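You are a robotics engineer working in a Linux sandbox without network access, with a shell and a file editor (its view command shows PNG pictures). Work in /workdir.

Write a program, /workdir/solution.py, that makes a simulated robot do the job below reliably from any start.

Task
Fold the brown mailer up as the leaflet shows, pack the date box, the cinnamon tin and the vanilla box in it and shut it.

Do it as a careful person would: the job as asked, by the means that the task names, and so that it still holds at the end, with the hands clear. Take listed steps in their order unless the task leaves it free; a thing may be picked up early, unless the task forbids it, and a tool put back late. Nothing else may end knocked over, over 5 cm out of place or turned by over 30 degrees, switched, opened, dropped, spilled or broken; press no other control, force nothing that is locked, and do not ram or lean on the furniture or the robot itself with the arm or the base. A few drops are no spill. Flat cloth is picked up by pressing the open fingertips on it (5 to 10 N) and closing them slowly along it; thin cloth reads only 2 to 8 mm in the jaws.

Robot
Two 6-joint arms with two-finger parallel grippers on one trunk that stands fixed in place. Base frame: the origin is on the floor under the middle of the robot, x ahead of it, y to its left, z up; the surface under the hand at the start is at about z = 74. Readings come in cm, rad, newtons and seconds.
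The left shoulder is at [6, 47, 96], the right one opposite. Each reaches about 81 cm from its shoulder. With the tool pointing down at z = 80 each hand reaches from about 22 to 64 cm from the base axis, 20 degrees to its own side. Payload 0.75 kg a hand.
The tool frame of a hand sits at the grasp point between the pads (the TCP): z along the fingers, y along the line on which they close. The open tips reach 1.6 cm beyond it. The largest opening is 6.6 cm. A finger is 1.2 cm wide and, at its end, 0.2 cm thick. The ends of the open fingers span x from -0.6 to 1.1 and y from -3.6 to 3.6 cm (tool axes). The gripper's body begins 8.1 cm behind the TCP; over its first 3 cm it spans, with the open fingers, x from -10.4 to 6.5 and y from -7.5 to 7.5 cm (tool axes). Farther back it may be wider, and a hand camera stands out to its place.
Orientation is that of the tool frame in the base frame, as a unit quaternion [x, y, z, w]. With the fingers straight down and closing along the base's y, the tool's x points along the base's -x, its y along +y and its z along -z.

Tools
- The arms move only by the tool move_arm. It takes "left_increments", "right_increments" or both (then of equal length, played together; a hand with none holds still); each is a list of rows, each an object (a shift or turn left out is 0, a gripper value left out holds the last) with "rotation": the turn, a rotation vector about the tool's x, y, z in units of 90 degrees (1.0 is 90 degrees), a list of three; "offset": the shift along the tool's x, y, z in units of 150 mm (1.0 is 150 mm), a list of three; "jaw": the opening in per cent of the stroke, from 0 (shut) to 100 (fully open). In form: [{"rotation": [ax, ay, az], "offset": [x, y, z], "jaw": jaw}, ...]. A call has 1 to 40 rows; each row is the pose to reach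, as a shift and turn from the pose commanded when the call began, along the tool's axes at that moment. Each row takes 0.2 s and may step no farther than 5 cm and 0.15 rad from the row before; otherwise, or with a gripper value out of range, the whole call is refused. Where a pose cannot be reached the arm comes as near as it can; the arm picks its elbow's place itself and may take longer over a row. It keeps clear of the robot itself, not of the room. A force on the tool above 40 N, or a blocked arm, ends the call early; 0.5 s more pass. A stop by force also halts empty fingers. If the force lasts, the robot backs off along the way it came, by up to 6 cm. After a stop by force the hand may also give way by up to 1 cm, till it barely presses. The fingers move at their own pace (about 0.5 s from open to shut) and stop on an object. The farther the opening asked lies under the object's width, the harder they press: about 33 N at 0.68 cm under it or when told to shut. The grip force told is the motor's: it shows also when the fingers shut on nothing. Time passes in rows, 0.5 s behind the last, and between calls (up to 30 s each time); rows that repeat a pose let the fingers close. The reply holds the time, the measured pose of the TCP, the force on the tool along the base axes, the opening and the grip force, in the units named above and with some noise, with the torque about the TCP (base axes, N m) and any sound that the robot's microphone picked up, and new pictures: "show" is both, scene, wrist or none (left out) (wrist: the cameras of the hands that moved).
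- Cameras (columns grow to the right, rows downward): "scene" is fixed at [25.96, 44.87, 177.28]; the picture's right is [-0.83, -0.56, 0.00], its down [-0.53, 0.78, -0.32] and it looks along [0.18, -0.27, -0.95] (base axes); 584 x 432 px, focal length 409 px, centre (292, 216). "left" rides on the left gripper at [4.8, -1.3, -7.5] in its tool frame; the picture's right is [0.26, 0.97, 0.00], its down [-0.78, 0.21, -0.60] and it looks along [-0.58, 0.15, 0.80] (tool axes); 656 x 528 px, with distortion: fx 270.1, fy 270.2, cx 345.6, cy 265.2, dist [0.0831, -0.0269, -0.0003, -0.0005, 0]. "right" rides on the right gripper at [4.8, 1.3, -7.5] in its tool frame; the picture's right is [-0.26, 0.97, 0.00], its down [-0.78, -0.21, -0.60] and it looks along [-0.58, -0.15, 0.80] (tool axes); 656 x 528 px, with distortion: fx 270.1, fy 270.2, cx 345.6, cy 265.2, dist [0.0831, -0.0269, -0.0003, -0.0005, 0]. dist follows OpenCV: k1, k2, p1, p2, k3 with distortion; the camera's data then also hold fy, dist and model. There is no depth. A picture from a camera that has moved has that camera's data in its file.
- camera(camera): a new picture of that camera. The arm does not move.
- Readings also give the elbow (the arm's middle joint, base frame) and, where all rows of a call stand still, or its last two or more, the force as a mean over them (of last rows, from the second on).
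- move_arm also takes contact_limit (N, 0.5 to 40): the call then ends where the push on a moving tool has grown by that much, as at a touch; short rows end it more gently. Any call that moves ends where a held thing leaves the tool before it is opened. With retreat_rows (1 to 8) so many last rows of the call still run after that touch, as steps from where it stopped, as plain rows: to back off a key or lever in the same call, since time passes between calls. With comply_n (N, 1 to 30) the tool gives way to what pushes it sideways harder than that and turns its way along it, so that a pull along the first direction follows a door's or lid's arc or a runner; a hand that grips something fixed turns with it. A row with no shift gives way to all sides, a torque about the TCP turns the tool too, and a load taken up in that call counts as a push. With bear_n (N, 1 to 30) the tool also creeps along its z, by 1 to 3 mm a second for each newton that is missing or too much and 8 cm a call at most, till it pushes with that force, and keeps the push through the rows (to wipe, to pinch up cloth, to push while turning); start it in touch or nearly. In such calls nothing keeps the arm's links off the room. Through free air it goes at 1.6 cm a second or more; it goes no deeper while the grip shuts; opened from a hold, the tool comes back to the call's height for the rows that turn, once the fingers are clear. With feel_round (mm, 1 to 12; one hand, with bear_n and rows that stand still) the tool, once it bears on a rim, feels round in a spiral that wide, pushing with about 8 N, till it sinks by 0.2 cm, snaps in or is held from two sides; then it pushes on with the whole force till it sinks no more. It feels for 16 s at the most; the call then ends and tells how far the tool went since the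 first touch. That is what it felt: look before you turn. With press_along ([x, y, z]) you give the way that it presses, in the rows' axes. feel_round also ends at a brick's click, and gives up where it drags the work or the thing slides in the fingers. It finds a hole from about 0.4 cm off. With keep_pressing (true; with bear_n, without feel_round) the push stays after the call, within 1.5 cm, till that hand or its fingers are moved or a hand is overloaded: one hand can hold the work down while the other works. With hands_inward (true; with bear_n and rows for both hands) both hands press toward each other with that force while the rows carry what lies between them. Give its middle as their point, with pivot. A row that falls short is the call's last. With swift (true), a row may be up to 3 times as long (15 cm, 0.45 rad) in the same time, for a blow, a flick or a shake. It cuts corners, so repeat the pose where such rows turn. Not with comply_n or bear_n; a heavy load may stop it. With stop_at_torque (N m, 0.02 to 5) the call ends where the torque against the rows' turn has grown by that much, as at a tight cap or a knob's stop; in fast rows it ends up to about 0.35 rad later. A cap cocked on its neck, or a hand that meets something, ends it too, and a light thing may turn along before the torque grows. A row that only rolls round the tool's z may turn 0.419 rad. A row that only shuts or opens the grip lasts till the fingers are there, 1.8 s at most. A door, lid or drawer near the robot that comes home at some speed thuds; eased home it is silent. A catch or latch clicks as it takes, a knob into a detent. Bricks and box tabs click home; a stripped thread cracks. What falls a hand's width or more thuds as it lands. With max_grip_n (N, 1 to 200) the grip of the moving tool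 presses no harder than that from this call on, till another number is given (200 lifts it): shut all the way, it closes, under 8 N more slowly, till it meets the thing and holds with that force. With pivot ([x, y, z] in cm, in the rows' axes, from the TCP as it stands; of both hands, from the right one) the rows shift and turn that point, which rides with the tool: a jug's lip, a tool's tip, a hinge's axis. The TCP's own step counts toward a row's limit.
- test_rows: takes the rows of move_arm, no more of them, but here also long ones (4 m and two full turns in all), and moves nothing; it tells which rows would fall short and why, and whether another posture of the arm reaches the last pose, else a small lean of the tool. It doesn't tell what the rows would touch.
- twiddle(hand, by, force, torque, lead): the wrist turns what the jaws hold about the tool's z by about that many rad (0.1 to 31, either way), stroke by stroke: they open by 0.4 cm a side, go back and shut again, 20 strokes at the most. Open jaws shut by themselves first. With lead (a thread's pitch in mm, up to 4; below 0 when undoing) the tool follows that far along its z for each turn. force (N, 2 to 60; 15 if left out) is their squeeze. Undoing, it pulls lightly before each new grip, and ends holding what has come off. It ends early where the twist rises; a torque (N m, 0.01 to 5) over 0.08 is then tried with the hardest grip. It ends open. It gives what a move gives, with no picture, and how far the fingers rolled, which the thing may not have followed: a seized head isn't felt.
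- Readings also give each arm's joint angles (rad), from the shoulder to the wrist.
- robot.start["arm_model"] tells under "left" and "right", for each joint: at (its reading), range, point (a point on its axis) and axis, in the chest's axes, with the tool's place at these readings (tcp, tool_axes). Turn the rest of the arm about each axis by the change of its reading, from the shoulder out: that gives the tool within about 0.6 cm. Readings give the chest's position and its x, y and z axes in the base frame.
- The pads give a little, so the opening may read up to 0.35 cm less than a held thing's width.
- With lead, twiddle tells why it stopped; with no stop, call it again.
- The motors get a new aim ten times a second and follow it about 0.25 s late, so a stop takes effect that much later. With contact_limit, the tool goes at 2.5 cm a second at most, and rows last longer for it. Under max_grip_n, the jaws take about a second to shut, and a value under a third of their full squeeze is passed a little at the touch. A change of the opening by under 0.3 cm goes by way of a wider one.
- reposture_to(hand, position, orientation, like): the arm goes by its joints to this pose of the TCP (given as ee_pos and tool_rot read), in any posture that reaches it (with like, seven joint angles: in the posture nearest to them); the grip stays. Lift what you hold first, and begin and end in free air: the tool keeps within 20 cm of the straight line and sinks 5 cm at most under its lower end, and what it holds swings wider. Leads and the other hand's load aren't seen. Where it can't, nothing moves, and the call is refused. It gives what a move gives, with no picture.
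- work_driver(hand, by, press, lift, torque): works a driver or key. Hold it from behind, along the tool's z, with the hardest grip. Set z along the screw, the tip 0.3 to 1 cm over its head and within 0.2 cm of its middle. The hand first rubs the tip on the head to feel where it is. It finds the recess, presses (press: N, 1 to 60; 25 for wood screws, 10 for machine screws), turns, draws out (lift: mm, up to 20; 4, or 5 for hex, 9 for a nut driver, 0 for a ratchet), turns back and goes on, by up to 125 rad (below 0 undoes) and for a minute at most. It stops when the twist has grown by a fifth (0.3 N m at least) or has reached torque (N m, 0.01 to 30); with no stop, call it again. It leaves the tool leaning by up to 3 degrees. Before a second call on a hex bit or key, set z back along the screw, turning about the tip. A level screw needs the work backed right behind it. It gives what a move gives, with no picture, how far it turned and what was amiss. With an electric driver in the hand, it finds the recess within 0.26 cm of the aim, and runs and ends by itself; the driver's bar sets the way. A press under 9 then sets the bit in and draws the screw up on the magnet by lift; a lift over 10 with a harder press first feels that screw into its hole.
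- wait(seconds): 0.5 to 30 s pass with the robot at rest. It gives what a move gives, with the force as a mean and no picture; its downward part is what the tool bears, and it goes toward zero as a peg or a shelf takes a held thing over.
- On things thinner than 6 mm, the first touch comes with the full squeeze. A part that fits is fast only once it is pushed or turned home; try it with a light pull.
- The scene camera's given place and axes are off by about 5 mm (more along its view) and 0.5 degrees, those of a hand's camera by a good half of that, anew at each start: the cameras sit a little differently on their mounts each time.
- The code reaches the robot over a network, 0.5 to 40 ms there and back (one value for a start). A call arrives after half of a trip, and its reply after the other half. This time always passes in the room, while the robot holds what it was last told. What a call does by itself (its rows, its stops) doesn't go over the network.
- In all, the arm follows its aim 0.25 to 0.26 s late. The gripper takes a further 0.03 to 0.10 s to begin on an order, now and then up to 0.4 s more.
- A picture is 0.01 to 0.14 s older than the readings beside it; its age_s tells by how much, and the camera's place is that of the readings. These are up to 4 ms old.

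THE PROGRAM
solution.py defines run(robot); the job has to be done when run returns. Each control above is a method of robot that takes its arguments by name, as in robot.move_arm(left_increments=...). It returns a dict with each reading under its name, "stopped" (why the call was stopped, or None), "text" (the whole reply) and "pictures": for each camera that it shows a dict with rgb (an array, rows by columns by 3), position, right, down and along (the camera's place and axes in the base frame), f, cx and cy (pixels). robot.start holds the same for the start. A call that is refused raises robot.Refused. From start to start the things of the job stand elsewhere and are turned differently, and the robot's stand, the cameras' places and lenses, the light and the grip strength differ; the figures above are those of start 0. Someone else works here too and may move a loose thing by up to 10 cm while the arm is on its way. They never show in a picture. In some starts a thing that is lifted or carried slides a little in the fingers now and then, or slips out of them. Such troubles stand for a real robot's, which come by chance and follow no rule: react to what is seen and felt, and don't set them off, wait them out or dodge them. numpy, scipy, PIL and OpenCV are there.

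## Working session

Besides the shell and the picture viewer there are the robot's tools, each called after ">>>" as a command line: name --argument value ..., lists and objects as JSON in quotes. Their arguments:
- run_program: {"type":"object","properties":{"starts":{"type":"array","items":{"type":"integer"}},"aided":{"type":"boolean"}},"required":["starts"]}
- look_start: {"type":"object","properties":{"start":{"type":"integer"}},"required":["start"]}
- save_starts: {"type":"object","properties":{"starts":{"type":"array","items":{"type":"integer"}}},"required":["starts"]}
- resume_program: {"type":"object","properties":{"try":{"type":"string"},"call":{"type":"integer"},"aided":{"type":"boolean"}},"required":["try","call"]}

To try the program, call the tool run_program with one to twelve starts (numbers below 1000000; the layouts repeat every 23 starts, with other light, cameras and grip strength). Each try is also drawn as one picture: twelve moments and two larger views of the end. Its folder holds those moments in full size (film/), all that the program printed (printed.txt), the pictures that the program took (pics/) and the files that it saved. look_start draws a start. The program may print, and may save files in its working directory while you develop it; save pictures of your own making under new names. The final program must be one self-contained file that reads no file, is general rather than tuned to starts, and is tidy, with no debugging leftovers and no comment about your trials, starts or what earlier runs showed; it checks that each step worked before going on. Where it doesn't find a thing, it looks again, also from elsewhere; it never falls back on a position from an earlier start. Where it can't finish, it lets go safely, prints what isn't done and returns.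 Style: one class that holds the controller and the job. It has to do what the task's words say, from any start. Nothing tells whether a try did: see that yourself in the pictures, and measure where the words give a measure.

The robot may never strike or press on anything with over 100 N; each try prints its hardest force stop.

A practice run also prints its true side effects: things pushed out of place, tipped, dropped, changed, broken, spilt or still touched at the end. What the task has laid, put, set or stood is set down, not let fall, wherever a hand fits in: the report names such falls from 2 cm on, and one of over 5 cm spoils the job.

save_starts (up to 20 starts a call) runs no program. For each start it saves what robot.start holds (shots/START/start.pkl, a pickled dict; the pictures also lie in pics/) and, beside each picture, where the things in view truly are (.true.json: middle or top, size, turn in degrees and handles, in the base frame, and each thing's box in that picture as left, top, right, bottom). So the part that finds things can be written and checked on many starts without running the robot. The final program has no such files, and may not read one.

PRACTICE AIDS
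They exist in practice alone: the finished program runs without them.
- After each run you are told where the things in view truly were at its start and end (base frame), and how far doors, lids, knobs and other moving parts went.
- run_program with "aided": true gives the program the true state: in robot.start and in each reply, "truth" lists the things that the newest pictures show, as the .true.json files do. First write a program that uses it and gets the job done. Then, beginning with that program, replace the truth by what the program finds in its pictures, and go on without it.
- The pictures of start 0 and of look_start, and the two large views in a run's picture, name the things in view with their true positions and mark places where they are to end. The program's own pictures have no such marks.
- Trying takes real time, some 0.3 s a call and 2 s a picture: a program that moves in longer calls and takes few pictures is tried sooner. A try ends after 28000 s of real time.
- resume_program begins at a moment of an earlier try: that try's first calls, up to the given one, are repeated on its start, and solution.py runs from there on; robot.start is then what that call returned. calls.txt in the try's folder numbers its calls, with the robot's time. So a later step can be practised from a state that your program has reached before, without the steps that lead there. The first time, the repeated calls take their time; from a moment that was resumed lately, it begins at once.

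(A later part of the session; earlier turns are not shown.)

```bash
cd /workdir && cat src/p2_see.py src/p3_way.py
```

```text
    # ----------------------------------------------------------------------------------------- seeing

    def look(self, camera):
        """A new picture, with its camera's calibrated pose."""
        view = dict(self.robot.camera(camera=camera)["pictures"][camera], camera=camera)
        view["given"] = pose(np.c_[view["right"], view["down"], view["along"]], view["position"])
        if camera in HANDS:
            view["readings"] = self.joints(camera) - self.zero[camera]
            view["given"] = np.linalg.inv(self.forward(camera, view["readings"])) @ view["given"]
        view["log"] = np.log(cv2.GaussianBlur(view["rgb"].astype(np.float32), (0, 0), 0.7) + 4)
        return self.posed(view)

    def posed(self, view):
        camera = view["camera"]
        frame = view["given"] @ nudge(self.mount[camera])
        if camera in HANDS:
            frame = self.forward(camera, view["readings"] + self.zero[camera]) @ frame
        return dict(view, pose=frame)

    @staticmethod
    def card_shade(view, brown_spots):
        """An image in which card is higher than the table, and the mask of where it is one or the other."""
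        red, green, blue = np.moveaxis(view["log"], -1, 0)
        hue, warmth = 0.7 * (green - blue) - (red - green), red - blue
        pixels = project(view, brown_spots)
        values = np.array([sample(image, pixels, 0) for image in (hue, warmth, green)])
        usual = np.median(values[:, (values[1] > 0.15) & (values[2] > 3.9)], axis=1)
        brown = (np.abs(hue - usual[0]) < 0.17) & (np.abs(warmth - usual[1]) < 0.27) & (green > usual[2] - 0.8)
        return hue + 0.12 * green, brown

    @staticmethod
    def match_edges(view, shade, usable, points, normals, reach, least):
        """Searches across the model's edges for the steepest fall of `shade`. Returns the points that found
        one, the pixels of those falls and the edges' normals in the picture."""
        pixels = project(view, points)
        run = project(view, points + 0.1 * np.cross(UP, normals)) - pixels
        across = unit(run[:, ::-1] * (1, -1) + 1e-9)
        across *= np.sign(((project(view, points + 0.1 * normals) - pixels) * across).sum(1))[:, None]
        line = pixels[:, None] + across[:, None] * np.arange(-reach - 3, reach + 4)[:, None]
        windows = np.lib.stride_tricks.sliding_window_view
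        fall = windows(sample(shade, line), 7, 1) @ np.array([1, 1, 1, 0, -1, -1, -1]) / 3
        fall *= windows(sample(usable.astype(np.float32), line) > 0.9, 7, 1)[..., [0, -1]].all(-1)
        best = fall[:, 1:-1].argmax(1) + 1
        before, peak, after = (fall[np.arange(len(best)), best + k] for k in (-1, 0, 1))
        offset = best - reach + np.clip((before - after) / np.minimum(2 * (before - 2 * peak + after), -1e-6), -1, 1)
        found = peak > least
        return points[found], (pixels + across * offset[:, None])[found], across[found]

    @staticmethod
    def misses(view, match, moved=np.eye(4)):
        points, pixels, across = match
        return ((project(view, place(moved, points)) - pixels) * across).sum(1)

    @staticmethod
    def blank_edges(step=0.6):
        corners = HALF_OUTLINE + [(-u, v) for u, v in HALF_OUTLINE[-2::-1]]
        points, normals = along_edges(corners, step)
        return points + CARD * UP, normals

    def search_blank(self, view, middle, span, yaws):
        """The pose at which the flat blank's outline best fits a picture laid on the table."""
        cell, half = 0.4, 85
        steps = np.arange(-half - round(span / cell), half + round(span / cell) + 1) * cell
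        grid = np.stack(np.broadcast_arrays(middle[0] + steps, middle[1] + steps[:, None], TABLE + CARD), -1)
        shade, brown = self.card_shade(view, grid[half:-half:2, half:-half:2].reshape(-1, 3))
        pixels = project(view, grid)
        flat = cv2.GaussianBlur(sample(shade, pixels), (0, 0), 1.0)
        usable = cv2.erode((sample(brown, pixels, 0) > 0).astype(np.float32), np.ones((5, 5)))
        slopes = np.clip(np.stack(np.gradient(flat)[::-1], -1), -0.025, 0.025) * usable[..., None]
        slopes = cv2.GaussianBlur(slopes, (0, 0), 1.2)
        points, normals = self.blank_edges()
        results = []
        for yaw in yaws:
            template = np.zeros((2 * half + 1, 2 * half + 1, 2), np.float32)
            column, row = (np.round(points @ about_z(yaw).T / cell).astype(int)[:, :2] + half).T
            template[row, column] = -(normals @ about_z(yaw).T)[:, :2]
            _, score, _, (column, row) = cv2.minMaxLoc(cv2.matchTemplate(slopes, template, cv2.TM_CCORR))
            results.append((score, *grid[row + half, column + half, :2], yaw))
        return on_table(*max(results)[1:])

    def fit_blank(self, view, frame, freedom):
        """Refines where the flat blank lies as this view has it. Returns that pose and the matched edges."""
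        points, normals = self.blank_edges()
        shade, brown = self.card_shade(view, place(frame, points * 0.6))
        scale = view["f"] / np.linalg.norm(view["pose"][:3, 3] - frame[:3, 3])
        local = dict(view, pose=np.linalg.inv(frame) @ view["pose"])
        change = np.zeros(6)
        for reach in (1.6, 1.1, 0.7, 0.4, 0.3):
            reach = max(round(reach * scale), 3)
            moved = dict(view, pose=np.linalg.inv(nudge(change * freedom)) @ local["pose"])
            match = self.match_edges(moved, shade, brown, points, normals, reach, 0.04)
            change = least_squares(lambda x: np.r_[self.misses(local, match, nudge(x * freedom)), x], change,
                                   loss="cauchy", f_scale=max(reach / 5, 0.7)).x
        good = np.abs(self.misses(local, match, nudge(change * freedom))) < 1.5
        return frame @ nudge(change * freedom), tuple(part[good] for part in match)

    def find_blank(self):
        """Finds the flat blank in the scene camera's picture."""
        view = self.look("scene")
        frame = self.search_blank(view, (42, 15), 32, np.radians(np.arange(0, 360, 4)))
        frame, match = self.fit_blank(view, frame, np.array([1, 1, 0, 0, 0, 0.1]))
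        if len(match[0]) < 70:
            raise RuntimeError("the blank is not to be seen")
        self.box = frame
        return view, match

    def match_fingers(self, views):
        """The edges of the open fingertips in a hand's pictures, in the tool's frame."""
        hand = views[0]["camera"]
        mirror = np.array([1, -SIDE[hand], 1])
        edges = [along_edges(corners, 0.08, 0.5) for corners in FINGER_OUTLINES]
        points, normals = (np.vstack(part) for part in zip(*edges))
        points, normals = (points + TIP[2] * UP) * mirror, -normals * mirror
        dark = -np.sqrt(np.mean([view["rgb"].max(2) for view in views], 0)).astype(np.float32)
        local, change = dict(views[0], pose=views[0]["given"]), np.zeros(3)
        for reach in (20, 10, 5):
            moved = dict(local, pose=shift(-change) @ local["pose"])
            match = self.match_edges(moved, dark, dark < 0, points, normals, reach, 1.0)
            change = least_squares(lambda x: np.r_[self.misses(local, match, shift(x)), x], change,
                                   loss="cauchy", f_scale=reach / 4).x
        return match

    def adjust(self, sightings, fingers):
        """Fits the joints' zeros, the cameras' mounts and the blank's pose to all that was seen of it."""
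        spread = np.r_[[0.03] * 12, ([0.3] * 3 + [0.008] * 3) * 2, 0.5, 0.5, 1.0, [0.008] * 3, 2, 2, 0.05]
        start = self.box

        def errors(scaled):
            values = scaled * spread
            self.zero["left"], self.zero["right"], self.mount["left"], self.mount["right"], self.mount["scene"] = (
                values[:30].reshape(5, 6))
            self.box = start @ nudge(np.array([*values[30:32], 0, 0, 0, values[32]]))
            blank = [self.misses(self.posed(view), match, self.box) for view, match in sightings]
            tips = [2 * self.misses(dict(view, pose=view["given"] @ nudge(self.mount[view["camera"]])), match)
                    for view, match in fingers]
            return np.concatenate(blank + tips)

        def softened(scaled):
            error = errors(scaled)
            return np.r_[error / (1 + (error / 2) ** 2) ** 0.25, 6 * scaled]

        before = dict(self.zero)
        error = errors(least_squares(softened, np.zeros(len(spread)), max_nfev=30).x)
        for hand in HANDS:
            self.aim[hand] = self.aim[hand] + self.zero[hand] - before[hand]
        return np.median(np.abs(error))

    # ------------------------------------------------------------------------------------ keeping clear

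    def arm_points(self, hand, q, jaw):
        """The fingers, the rest of the hand and the arm's links, as balls."""
        frame, joints, _ = self.links(hand, q)
        fingers, palm = (place(frame, np.vstack([half, half * (1, -1, 1)]))
                         for half in (FINGER[0] + (0, jaw / 2, 0), np.vstack([part[0] for part in PALM])))
        links = np.vstack([np.linspace(joints[3], joints[2], 8), np.linspace(joints[2], joints[0], 8)])
        return balls(fingers), balls(palm), balls(links, ARM_RADIUS)

    def panel(self, name, state={}):
        """Where a panel of the blank's drawing is. A state may name other folds and another place of the box."""
        return state.get("box", self.box) @ panel_frames({**self.folds, **state})[name]

    def card_points(self, state={}, names=PANELS):
        """Points all over these panels of the mailer."""
        if self.box is None or not names:
            return NOTHING
        box, frames = state.get("box", self.box), panel_frames({**self.folds, **state})
        return balls(np.vstack([place(box @ frames[name], PANEL_POINTS[name]) for name in names]), CARD / 2)

    def assume(self, state):
        self.box = state.get("box", self.box)
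        self.folds = {name: state.get(name, angle) for name, angle in self.folds.items()}

    @contextlib.contextmanager
    def imagining(self, state):
        before = dict(self.folds, box=self.box)
        self.assume(state)
        try:
            yield
        finally:
            self.assume(before)

    def surroundings(self, hand):
        """All that a hand must keep off besides the mailer."""
        other = OTHER[hand]
        return np.vstack([self.clutter, *self.arm_points(other, self.aim[other], self.jaw[other])])

    def clearance(self, hand, q, jaw, things, touched=NOTHING):
        """How near (cm) the arm comes to the table, the stand and things; the fingers may meet `touched`."""
        frame = self.forward(hand, q)

        def gap(others, solids, inner):
            local = (others[:, :3] - frame[:3, 3]) @ frame[:3, :3]
            near = np.abs(local + (0, 0, 10)).max(1) < 22
            local = local[near]
            local[:, 1] = np.abs(local[:, 1]) - inner
            return min(((planes[:, :3] @ local.T + planes[:, 3:]).max(0) - others[near, 3]).min(initial=9)
                       for _, planes in solids)

        fingers, palm, links = self.arm_points(hand, q, jaw)
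        column = balls(self.shoulder[hand] - np.outer((0, 5, 10), UP), 6.0)
        everything = np.vstack([things, touched])
        parts = np.vstack([fingers, palm, links[:12]])
        stand = np.hypot(np.maximum(parts[:, 0] - STAND_FRONT, 0), np.maximum(parts[:, 2] - STAND_TOP, 0))
        tall = everything[everything[:, 2] + everything[:, 3] > links[:, 2].min() - 9]
        arm = cdist(links[:, :3], tall[:, :3]) - tall[:, 3] - ARM_RADIUS
        return min(gap(things, [FINGER], jaw / 2), gap(np.vstack([everything, column]), PALM, 0), arm.min(initial=9),
                   (stand - parts[:, 3]).min() - 0.5, palm[:, 2].min() - TABLE, links[:, 2].min() - ARM_RADIUS - TABLE,
                   fingers[:, 2].min() - TABLE + 3 * (len(touched) > 0))

    def travel(self, hand, goal):
        """Takes the arm to these joint angles by a way that is clear."""
        things, start = np.vstack([self.surroundings(hand), self.card_points()]), self.aim[hand]
        ends = [self.clearance(hand, q, self.jaw[hand], things) - 0.3 for q in (start, goal)]

        def clear(a, b):
            for q in np.linspace(a, b, int(np.abs(b - a).max() / 0.05) + 2):
                margins = [end + 4 * np.abs(q - at).max() for end, at in zip(ends, (start, goal))]
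                if self.clearance(hand, q, self.jaw[hand], things) < min(2.5, *margins):
                    return False
            return True

        raised = [[q - (0, lift, 0, 0, 0, 0) for q in (start, goal)] for lift in (0.15, 0.3, 0.5, 0.8)]
        routes = [[]] + [route for pair in raised for route in (pair[:1], pair[1:], pair)]
        chance = np.random.default_rng(0)
        routes += [[np.clip(q + chance.normal(0, (0.25, 0.25, 0.3, 0.5, 0.5, 0.5)), LOW, HIGH) for q in raised[k % 4]]
                   for k in range(300)]
        for route in routes:
            stops = [start, *route, goal]
            if all(clear(a, b) for a, b in zip(stops, stops[1:])):
                for q in stops[1:]:
                    self.swing(hand, q)
                return
        raise RuntimeError(f"the {hand} arm has no clear way")

    def card_gap(self, state):
        """How near (cm) the mailer comes to the stand and to the goods on their board."""
        points = self.card_points(state)[:, :3]
        stand = np.hypot(np.maximum(points[:, 0] - STAND_FRONT, 0),
                         np.maximum(np.maximum(points[:, 2] - STAND_TOP, STAND_BOTTOM - points[:, 2]), 0))
        return min(stand.min(), cKDTree(points).query(self.clutter[:, :3], distance_upper_bound=9)[0].min(initial=9))

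    def vetted(self, hand, plans, things=None, margin=0.8):
        """Those plans that the arm can follow clear of everything, each with its joint angles. A plan has steps:
        a tool pose, an opening and the mailer's state. It names the panels that the fingers touch, and may say
        that it goes on from given joint angles, and which poses must be in reach later."""
        things = self.surroundings(hand) if things is None else things
        for plan in plans:
            path, jaws, states = zip(*plan["steps"])
            touch = plan.get("touch", ())
            rest = [name for name in PANELS if name not in touch]
            if "from" in plan:
                chains = [self.track(hand, plan["from"], path, 99, 9)[1:]]
            else:
                chains = [self.track(hand, q, path[1:], 99, 9) for q in self.postures(hand, path[0])
                          if self.leeway(q[None]) > 0.03]
            chains = [chain for chain in chains if self.leeway(chain) > 0.03
                      and self.leeway(self.track(hand, chain[-1], plan.get("later", ()), 5, 0.25)) > 0.03]
            chains.sort(key=lambda chain: 0.02 * np.abs(chain[0] - self.aim[hand]).sum() - min(self.leeway(chain), 0.3))
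            for chain in chains:
                if all(self.clearance(hand, q, jaw, np.vstack([things, self.card_points(state, rest)]),
                                      self.card_points(state, touch)) > margin
                       for q, jaw, state in list(zip(chain, jaws, states))[::-1]):
                    yield dict(plan, chain=chain, path=path)
                    break

    def approach(self, hand, plans, things=None):
        """Goes to the start of the first plan that the arm can follow, and returns it."""
        for plan in self.vetted(hand, plans, things):
            self.travel(hand, plan["chain"][0])
            return plan
        raise RuntimeError(f"the {hand} hand cannot get to its work")

    @staticmethod
    def stay_at(frame):
        return {"steps": [(frame, STROKE, {})]}

    def follow(self, hand, steps, **options):
        return self.follow_all({hand: steps}, **options)

    def follow_all(self, plans, **options):
        """Takes one hand or both through steps of their plans."""
        stopped = self.drive({hand: [(frame, state.get("push", np.zeros(3)), jaw) for frame, jaw, state in steps]
                              for hand, steps in plans.items()}, **options)
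        for steps in plans.values():
            self.assume(steps[-1][2])
        return stopped

    def bearing(self, hand, point):
        """The heading (degrees) from the shoulder to a point."""
        x, y, _ = point - self.shoulder[hand]
        return np.degrees(np.arctan2(y, x))

    def park(self, hand):
        """Takes the hand aside, out of the scene camera's view of the work."""
        self.approach(hand, [self.stay_at(tool((32, -60 * SIDE[hand], TABLE + 26), -25 * SIDE[hand], 5))])

    # ------------------------------------------------------------------------------------ calibration

    def viewpoints(self, hand, target, roll, tilt, height):
        """Tool poses from which the hand's camera looks at a point on the table, or as near it as it can."""
        axis = np.array([-0.58, -0.15 * SIDE[hand], 0.8])
        home = unit((self.shoulder[hand] - target) * (1, 1, 0))
        for back in (0, 5, 10, 15, 20, -6, -12):
            for swerve in (0, 25, -25):
                frame = tool(target + back * home + height * UP, self.bearing(hand, target) + swerve, tilt, roll)
                eye, sight = place(frame, (4.8, 0, -7.5)), frame[:3, :3] @ axis
                seen = eye + sight * (eye[2] - TABLE) / max(-sight[2], 0.6)
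                yield self.stay_at(shift((target + back * home - seen) * (1, 1, 0)) @ frame)

    def calibrate(self):
        """Learns where hands and cameras truly are from pictures of the flat blank."""
        stations = ((0, 0, 16, 4), (75, 20, 12, 8), (0, 25, 12, 14), (-75, 35, 10, 0), (-70, 0, 16, 12),
                    (0, -15, 12, -3), (90, 45, 12, 2))
        sightings, fingers = [self.find_blank()], []
        for hand in HANDS:
            views = []
            for roll, tilt, height, v in stations:
                try:
                    self.approach(hand, self.viewpoints(hand, place(self.box, (0, v, 0)), roll, tilt, height))
                except RuntimeError:
                    continue
                views.append(self.look(hand))
                yaw = footing(self.box)[2]
                frame = self.search_blank(views[-1], self.box[:2, 3], 8, yaw + np.radians(np.arange(-12, 13, 2)))
                match = self.fit_blank(views[-1], frame, np.array([1, 1, 1, 0.05, 0.05, 0.05]))[1]
                if len(match[0]) > 60:
                    sightings.append((views[-1], match))
            fingers.append((views[0], self.match_fingers(views)))
            self.park(hand)
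        return self.adjust(sightings, fingers)
```

```bash
cd /workdir && cat src/p5_fold.py src/p6_work.py
```

```text
    # ---------------------------------------------------------------------------------------- holding down

    def felt(self, hand):
        return np.array(self.reply[f"{hand}_wrist_force"])

    def bear(self, hand, force):
        """Presses down until the tool feels this force."""
        for _ in range(12):
            missing = force - self.felt(hand)[2]
            if abs(missing) < 1 + force / 10:
                return
            self.move(hand, push=self.push[hand] - np.clip(0.6 * missing, -10, 6) * UP, hold=1)

    def touch_down(self, hand, plan, force):
        """Lowers the fingertips along a plan's first steps on to what lies there, and presses on it."""
        self.travel(hand, plan["chain"][0])
        self.move(hand, plan["path"][1], jaw=STROKE)
        self.move(hand, shift(0.05 * UP) @ plan["path"][2], step=0.5, hold=1)
        self.bear(hand, force)

    def give_way(self, hand, tip=TIP):
        """Takes the place where a fingertip has got to as the aim."""
        gap = place(self.here(hand), tip) - place(self.aimed(hand), tip)
        self.steer(hand, self.track(hand, self.aim[hand], [shift(gap) @ self.aimed(hand)])[-1], False)

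    def lift_off(self, hand):
        """Takes the pressing fingertips off."""
        self.move(hand)
        self.move(hand, shift(6 * UP) @ self.aimed(hand))

    def lies_flat(self, name):
        return name is None or abs(self.folds[name]) < 4 and self.lies_flat(PANELS[name][0])

    def press_plans(self, hand, spots):
        """Ways to set the open fingertips on spots (u, v) of panels that lie flat, the most upright first."""
        for tilt, spot, swerve, roll in itertools.product(range(0, 46, 9), spots, (0, 20, -20, 40, -40), (0, 180)):
            point = place(self.box, (*spot, CARD))
            heading, corner = self.bearing(hand, point) + swerve, TIP + (0.5 - roll / 180, 0, 0)
            yield {"steps": [(tool(point + height * UP, heading, tilt, roll, corner), STROKE, {}) for height in (6, 1, 0)],
                   "touch": [name for name in PANELS if self.lies_flat(name)]}

    def swept(self, hand, plan):
        """All the room that a hand and the mailer take up during a plan."""
        parts = [part for q, (_, jaw, _) in zip(plan["chain"], plan["steps"]) for part in self.arm_points(hand, q, jaw)]
        return np.vstack(parts + [self.card_points(state, self.moved_by(state)) for _, _, state in plan["steps"]])

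    @staticmethod
    def moved_by(state):
        """The panels that move with these creases."""
        names = []
        for name, (parent, *_) in PANELS.items():
            if name in state or parent in names:
                names.append(name)
        return names

    # ---------------------------------------------------------------------------------------- ploughing

    def plough_plans(self, name, contacts):
        """Ways to lift a flat panel by pushing the rear fingertip against its edge: friction carries it.
        A contact is a point of the edge and the heading of the push, both on the blank."""
        for (u, v, heading), tilt, roll in itertools.product(contacts, (15, 5), (90, -90)):
            tip, along = TIP - (0, np.sign(roll) * STROKE / 2, 0), about_z(np.radians(heading))[:, 0]
            facing = self.box @ tool((0, 0, 0), heading, tilt, roll)
            states = [{name: angle} for angle in (0, 0, 0, *range(0, 43, 7))]
            points = [place(self.box, (u, v, height) - 0.7 * along) for height in (4.5, 0.9, 0.05)]
            points += [place(self.panel(name, state), (u, v, 0.1)) for state in states[3:]]
            yield {"steps": [(pose(facing[:3, :3], point) @ shift(-tip), STROKE, state)
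                             for point, state in zip(points, states)],
                   "touch": [name], "tip": tip, "spots": list(self.spots_along((u, v), along[:2])),
                   "ways": [self.panel(name, state)[:3, :3] @ along for state in states[3:]]}

    def spots_along(self, start, way):
        """Spots well inside flat panels on a line over the blank, the farthest first."""
        flat = [np.float32(PANELS[name][3]) for name in PANELS if self.lies_flat(name)]
        for distance in range(48, 17, -3):
            spot = start + distance * way
            if all(any(cv2.pointPolygonTest(shape, tuple(spot + gap), True) > -0.4 for shape in flat)
                   for gap in ((0, 0), (3, 0), (0, 3), (-3, 0), (0, -3))):
                yield spot

    def plough(self, hand, plan, force):
        """Follows a plough plan while the other hand holds the blank. Returns how high the edge came."""
        path, tip, ways = plan["path"], plan["tip"], plan["ways"]
        self.touch_down(hand, plan, 4)
        down = self.push[hand][2] + 2
        for _ in range(8):
            self.give_way(hand, tip)
            self.move(hand, push=7 * ways[0] + down * UP, hold=1)
            if -self.felt(hand) @ ways[0] > max(self.felt(hand)[2], 0) + 3.5:
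                break
            down += np.clip(0.5 * (self.felt(hand)[2] - 2), -1.5, 5)
        push, height = force, 0.0
        self.move(hand, push=push * ways[0] + (down + 1) * UP, hold=1)
        self.give_way(hand, tip)
        offset = shift(place(self.aimed(hand), tip) - place(path[3], tip))
        for waypoint, way in zip(path[4:], ways[1:]):
            push = min(push + 0.6 * (force + self.felt(hand) @ way), force + 8)
            self.move(hand, offset @ waypoint, push=push * way, step=0.3)
            if -self.felt(hand) @ way < 6:
                break
            height = place(self.here(hand), tip)[2] - TABLE
        else:
            self.move(hand, push=(0, 0, 0), step=1.0)
        self.move(hand, shift(-2.5 * ways[0] + UP) @ self.aimed(hand), step=1.5)
        return height

    # ------------------------------------------------------------------------------ scooping and pinching

    @staticmethod
    def pinch_pose(point, heading, roll):
        """The tool's pose on the blank's drawing when it pinches the card with its fingertips at a point."""
        return tool((*point, CARD / 2), heading, 90, roll)

    def scoop_steps(self, name, pinch, depth, state):
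        """Slips the lower finger under a panel's raised edge and lifts the panel till it lies along the finger."""
        under = self.panel(name, state) @ shift((STROKE - CARD) / 2 * UP) @ pinch
        tip = TIP - (0, np.sign(under[2, 1]) * STROKE / 2, 0)
        edge = place(self.panel(name) @ pinch, TIP - (0, 0, depth))
        edge[2] = max(edge[2] - 1.45, TABLE + 0.45)
        inward = unit(under[:3, 2] * (1, 1, 0))
        points = [edge - 3.5 * inward + 5 * UP, edge - 1.8 * inward, edge + 0.9 * inward]
        return [(pose(under[:3, :3], point) @ shift(-tip), STROKE, {}) for point in points] + [(under, STROKE, state)]

    def held_steps(self, name, pinch, states):
        return [(self.panel(name, state) @ pinch, 0, state) for state in states]

    def ear_plans(self, then=()):
        """Ways to scoop up the left back ear and to pinch it, and then to take it through states."""
        ear = "left back ear"
        for angle, entry, skew in itertools.product((45, 55), (10, 0, -15, -30), (33, 27)):
            first = self.pinch_pose((-15.75, 10.2 + entry / 25) + 3.3 * about_z(np.radians(-entry))[:2, 0], -entry, -90)
            pinch = self.pinch_pose((-12.1, 11.1), -skew, -90)
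            steps = self.scoop_steps(ear, first, 3.3, {ear: angle}) + self.scoop_steps(ear, pinch, 3.3, {ear: angle})[-1:]
            yield {"steps": steps + self.held_steps(ear, pinch, [{ear: angle}]), "touch": [ear, "back"],
                   "later": [self.panel(ear, state) @ pinch for state in then]}

    def scoop_plan(self, then=()):
        ear = "left back ear"
        with self.imagining({ear: max(self.folds[ear], 17)}):
            return next(self.vetted("left", self.ear_plans(then), self.clutter, 0.6), None)

    def plan_ear(self, scooping):
        """Plans for holding the blank down and for lifting its left back ear, to go with a plan for scooping it."""
        ear = "left back ear"
        contacts = [(-15.75, 11.7, -heading) for heading in (18, 26, 34, 42)] + [(-14.6, 12.4, -58), (-15.75, 9.2, 0)]
        scoop = self.swept("left", scooping)
        with self.imagining({ear: 0}):
            for plough in self.vetted("left", self.plough_plans(ear, contacts), self.clutter):
                room = np.vstack([self.clutter, scoop, self.swept("left", plough)])
                for holding in self.vetted("right", self.press_plans("right", plough["spots"]), room, 1.2):
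                    return holding, plough
        return None

    # ------------------------------------------------------------------------------ pinching and pushing

    def pinch_plans(self, name, spots, headings, then=(), opening=5.0, rolls=(90, -90)):
        """Ways to take a panel that stands free between the fingers, and then to take it through states."""
        for heading, spot, roll in itertools.product(headings, spots, rolls):
            pinch = self.pinch_pose(spot, heading, roll)
            there = self.panel(name) @ pinch
            steps = [(there @ shift((0, 0, -back)), opening, {}) for back in (7, 3.5, 0)]
            yield {"steps": steps + self.held_steps(name, pinch, [{}, *then]), "touch": self.neighbours(name)}

    def neighbours(self, name):
        """A panel and those that go on from it in its plane."""
        return [name] + [other for other, (parent, *_) in PANELS.items() if parent == name and abs(self.folds[other]) < 30
                         or other == PANELS[name][0] and abs(self.folds[name]) < 30]

    def holding_steps(self, hand, name, states):
        """The steps that take the panel which a hand holds through states."""
        return self.held_steps(name, np.linalg.inv(self.panel(name)) @ self.aimed(hand), states)

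    def against(self, name, state, frame, jaw, face=-1):
        """The tool's pose, shifted till the fingers just touch a panel's outer face (or, with 1, its inner one)."""
        panel, half = self.panel(name, state), FINE_FINGER[0] + (0, jaw / 2, 0)
        points = place(np.linalg.inv(panel) @ frame, np.vstack([half, half * (1, -1, 1)]))
        gap = (face * (points[over_panel(name, points), 2] - CARD / 2)).min(initial=9) - CARD / 2
        return shift(-face * gap * panel[:3, 2]) @ frame

    def push_plans(self, name, spots, states, facings, force, off=1.5, also=(), jaw=0):
        """Ways to take a panel through states with the fingertips on its outer face, on one spot or on one for each
        state. Facings are the tool's heading, tilt and roll in the mailer's frame, evenly spread over the states."""
        states = [dict(state, push=force * (k > 0) * self.panel(name, state)[:3, 2]) for k, state in enumerate(states)]
        spots = np.broadcast_to(spots, (len(states), 2))
        for course in facings:
            course = [np.interp(np.linspace(0, 1, len(states)), np.linspace(0, 1, len(part)), part) for part in zip(*course)]
            frames = [pose((self.box @ tool((0, 0, 0), *facing))[:3, :3], place(self.panel(name, state), (*spot, 0)))
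                      for state, spot, *facing in zip(states, spots, *course)]
            steps = [(self.against(name, state, frame @ shift(-TIP), jaw), jaw, state) for frame, state in zip(frames, states)]
            near = shift(-off * self.panel(name, states[0])[:3, 2]) @ steps[0][0]
            yield {"steps": [(near @ shift((0, 0, -5)), jaw, {}), (near, jaw, {})] + steps, "touch": [name, *also]}

    def rocked(self, angle):
        """The mailer's pose when it is rocked back about its back crease."""
        return self.box @ turn((1, 0, 0), -angle, (0, 6.15, 0))

    def ear_push_plans(self, side, wall, last_angle):
        ear, sign = f"{side} {wall} ear", 1 if wall == "back" else -1
        inward, toward = 90 + 90 * SIDE[side], -SIDE[side] * sign
        facings = [((inward + toward * first, tilt, roll), (inward + toward * last, tilt, roll))
                   for first, last, tilt, rolls in [(-10, 30, 50, (180, 90)) if sign > 0 else (-10, 15, 35, (90, -90))]
                   for roll in rolls]
        states = [{ear: angle} for angle in np.linspace(self.folds[ear], last_angle, 9)]
        return self.push_plans(ear, (14.6 * SIDE[side], 10.2 * sign), states, facings, 2.0)

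    def roll_plans(self, side):
        """Ways to stand a side's outer wall up, to roll its inner wall over and to squeeze the two together."""
        sign, (outer, top, inner) = SIDE[side], (f"{side} {name}" for name in ("outer", "top", "inner"))
        rolled = (self.folds[top] + self.folds[inner]) / 2
        states = [{outer: angle} for angle in np.linspace(self.folds[outer], 90, 5)]
        states += [{outer: 90, top: angle, inner: angle} for angle in np.linspace(rolled, 90, 10)[1:]]
        for v, skew, roll in itertools.product((-1, -2, 0), (0, 12, 24), (90, -90)):
            steps = []
            for state in states:
                wall = self.panel(outer, state)
                spot = place(self.panel(inner, state), (22.8 * sign, v, 0))
                across = place(np.linalg.inv(wall), spot)[2]
                roll_angle = state.get(top, 0)
                jaw = min(STROKE * (state[outer] - self.folds[outer]) / (90 - self.folds[outer]),
                          across + np.interp(roll_angle, (45, 55, 80), (9, 1.5, 0)))
                facing = wall @ self.pinch_pose((0, 0), 90 + sign * (90 - skew), roll)
                lead = TIP + (0, np.sign(facing[:3, 1] @ wall[:3, 2]) * jaw / 2, 0)
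                frame = pose(facing[:3, :3], spot) @ shift(-lead)
                if roll_angle < 30:
                    frame = self.against(inner, state, frame, jaw)
                steps.append((frame, jaw, dict(state, push=2.5 * (roll_angle < 70) * self.panel(inner, state)[:3, 2])))
            near = shift(-1.5 * self.panel(inner)[:3, 2]) @ steps[0][0]
            yield {"steps": [(near @ shift((0, 0, -5)), 0, {}), (near, 0, {})] + steps,
                   "touch": [outer, top, inner, f"{side} front ear", f"{side} back ear"]}

    def flap_plans(self, side):
        """Ways to scoop up a side's flap and to raise it."""
        sign, outer, inner = SIDE[side], f"{side} outer", f"{side} inner"
        for angle, entry, roll in itertools.product((45, 55), (0, 15, -15), (90, -90)):
            pinch = self.pinch_pose((22.5 * sign, -2.5), 90 + 90 * sign + entry, roll)
            under = shift((STROKE - CARD) / 2 * UP) @ pinch
            steps = self.scoop_steps(inner, pinch, 3.0, {outer: angle})[:3]
            tip = TIP - (0, np.sign(steps[0][0][2, 1]) * STROKE / 2, 0)
            for raised in np.arange(5, 86, 10):
                frame = self.panel(inner, {outer: max(raised, angle)}) @ under
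                spot = place(self.panel(inner, {outer: raised}), (sign * np.interp(raised, (0, angle), (24.3, 22.5)), -2.5, 0))
                steps.append((pose(frame[:3, :3], spot) @ shift(-tip), STROKE, {outer: raised}))
            yield {"steps": steps, "touch": [outer, f"{side} top", inner]}

    @staticmethod
    def creased(angle):
        """The back wall folded forward, with its ears bent out of the side walls' way."""
        ears = np.interp(angle, (100, 150), (0, -55))
        return {"back": angle, "left back ear": ears, "right back ear": ears}

    def ramp_plans(self):
        """Ways to hold the right fingers where the right back ear comes down on them and is bent back."""
        ear, last = "right back ear", self.creased(CREASE)
        for tilt, heading, roll in itertools.product((60, 55, 64), (180, 165, 195), (180, 0)):
            facing = self.box @ tool((0, 0, 0), heading, tilt, roll)
            frame = pose(facing[:3, :3], place(self.panel(ear, last), (13.3, 10.4, CARD))) @ shift(-TIP)
            frame = self.against(ear, last, frame, 0, 1)
            steps = [(frame, 0, self.creased(angle)) for angle in np.linspace(90, CREASE, 12)]
            yield {"steps": [(frame @ shift((0, 0, -6)), 0, {})] + steps, "touch": [ear, "right outer"]}

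    def berths(self, name):
        """Where a good's foot may be set down in the mailer. The hand fits in only with its fingers closing along
        the mailer, so the wide goods lie across; the long one lies along on top, and is leaned to get it there."""
        below = itertools.takewhile(lambda other: other != name, GOODS)
        height = CARD + sum(GOODS[other][2] for other in below)
        if GOODS[name][0] < 11:
            return [self.box @ shift((0, 0.3, height)) @ turn(UP, 90)]
        lean = turn((1, 0, 0), 20, (0, -GOODS[name][1] / 2, 0))
        return [self.box @ shift((0, 0, height)) @ lean @ turn(UP, yaw) for yaw in (0, 180)]

    def packing_plans(self, name, spot):
        """Ways to take a good from where it lies and to set it down in the mailer."""
        length, width, _ = GOODS[name]
        grips = ((25, 0.9), (25, 0), (30, 0.9), (20, 0)) if length < 11 else ((0, 0), (12, 0), (24, 0))
        for swerve, (tilt, ahead), flip, berth in itertools.product((0, 12, -12, 24, -24), grips, (0, 180), self.berths(name)):
            grip = tool((ahead, 0, 0.55), 0, tilt, 180)
            taking, setting = spot @ turn(UP, flip + swerve) @ grip, berth @ grip
            over = shift((TABLE + 10 - berth[2, 3]) * UP) @ setting
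            steps = [(shift(rise * UP) @ taking, min(width + 2.4, STROKE), {}) for rise in (8.5, 2.5, 0)]
            way = [shift(8.5 * UP) @ taking, *between(shift(8.5 * UP) @ taking, shift(-7 * self.box[:3, 1]) @ over, 8, 0.4),
                   over, shift(UP) @ setting, setting]
            yield {"steps": steps + [(frame, width + 0.6, {}) for frame in way]}

    def closing_states(self):
        """The flap is bent in first; then the lid comes down, with the flap just behind the front wall."""
        states = [{"lid": lid, "flap": flap} for lid, flap in np.linspace((self.folds["lid"], self.folds["flap"]), (7, 106), 5)]
        states += [{"lid": angle, "flap": np.interp(angle, (7, 50, 56, 66), (106, 112, 112, 108))}
                   for angle in (*np.linspace(7, 50, 7)[1:], 55, 60, 66)]
        return states + [{"lid": angle, "flap": 180 - angle} for angle in (74, 82, 90)]

    def lid_plans(self):
        """Ways to push the lid shut."""
        facings = [((heading, 70, roll), (heading, 20, roll)) for heading in (-90, -80, -100) for roll in (180, 0)]
        return self.push_plans("lid", (0, 22.5), self.closing_states()[4:], facings, 2.0, 2.5, also=["flap"], jaw=5)

    def tuck_plans(self):
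        """Ways to bend the flap down with a level finger laid over its edge, to keep it bent with the fingertip and to
        guide it down behind the front wall."""
        states = self.closing_states()[:14]
        slopes = np.radians([min(state["lid"] + state["flap"], 100) for state in states])
        spots = np.c_[np.zeros(14), 32.2 - 2.1 * np.sin(slopes) + 0.8 * np.cos(slopes) - np.r_[np.zeros(12), 0.5, 1.1]]
        tilts = np.array([88, 88, 88, 88, 88, 84, 80, 76] + [72] * 6)
        for heading, roll, less in itertools.product((85, 70), (0, 180), (0, 8)):
            facings = np.c_[np.full(14, heading), tilts - less, np.full(14, roll)]
            yield from self.push_plans("flap", spots, states, [facings], 2.0)
```

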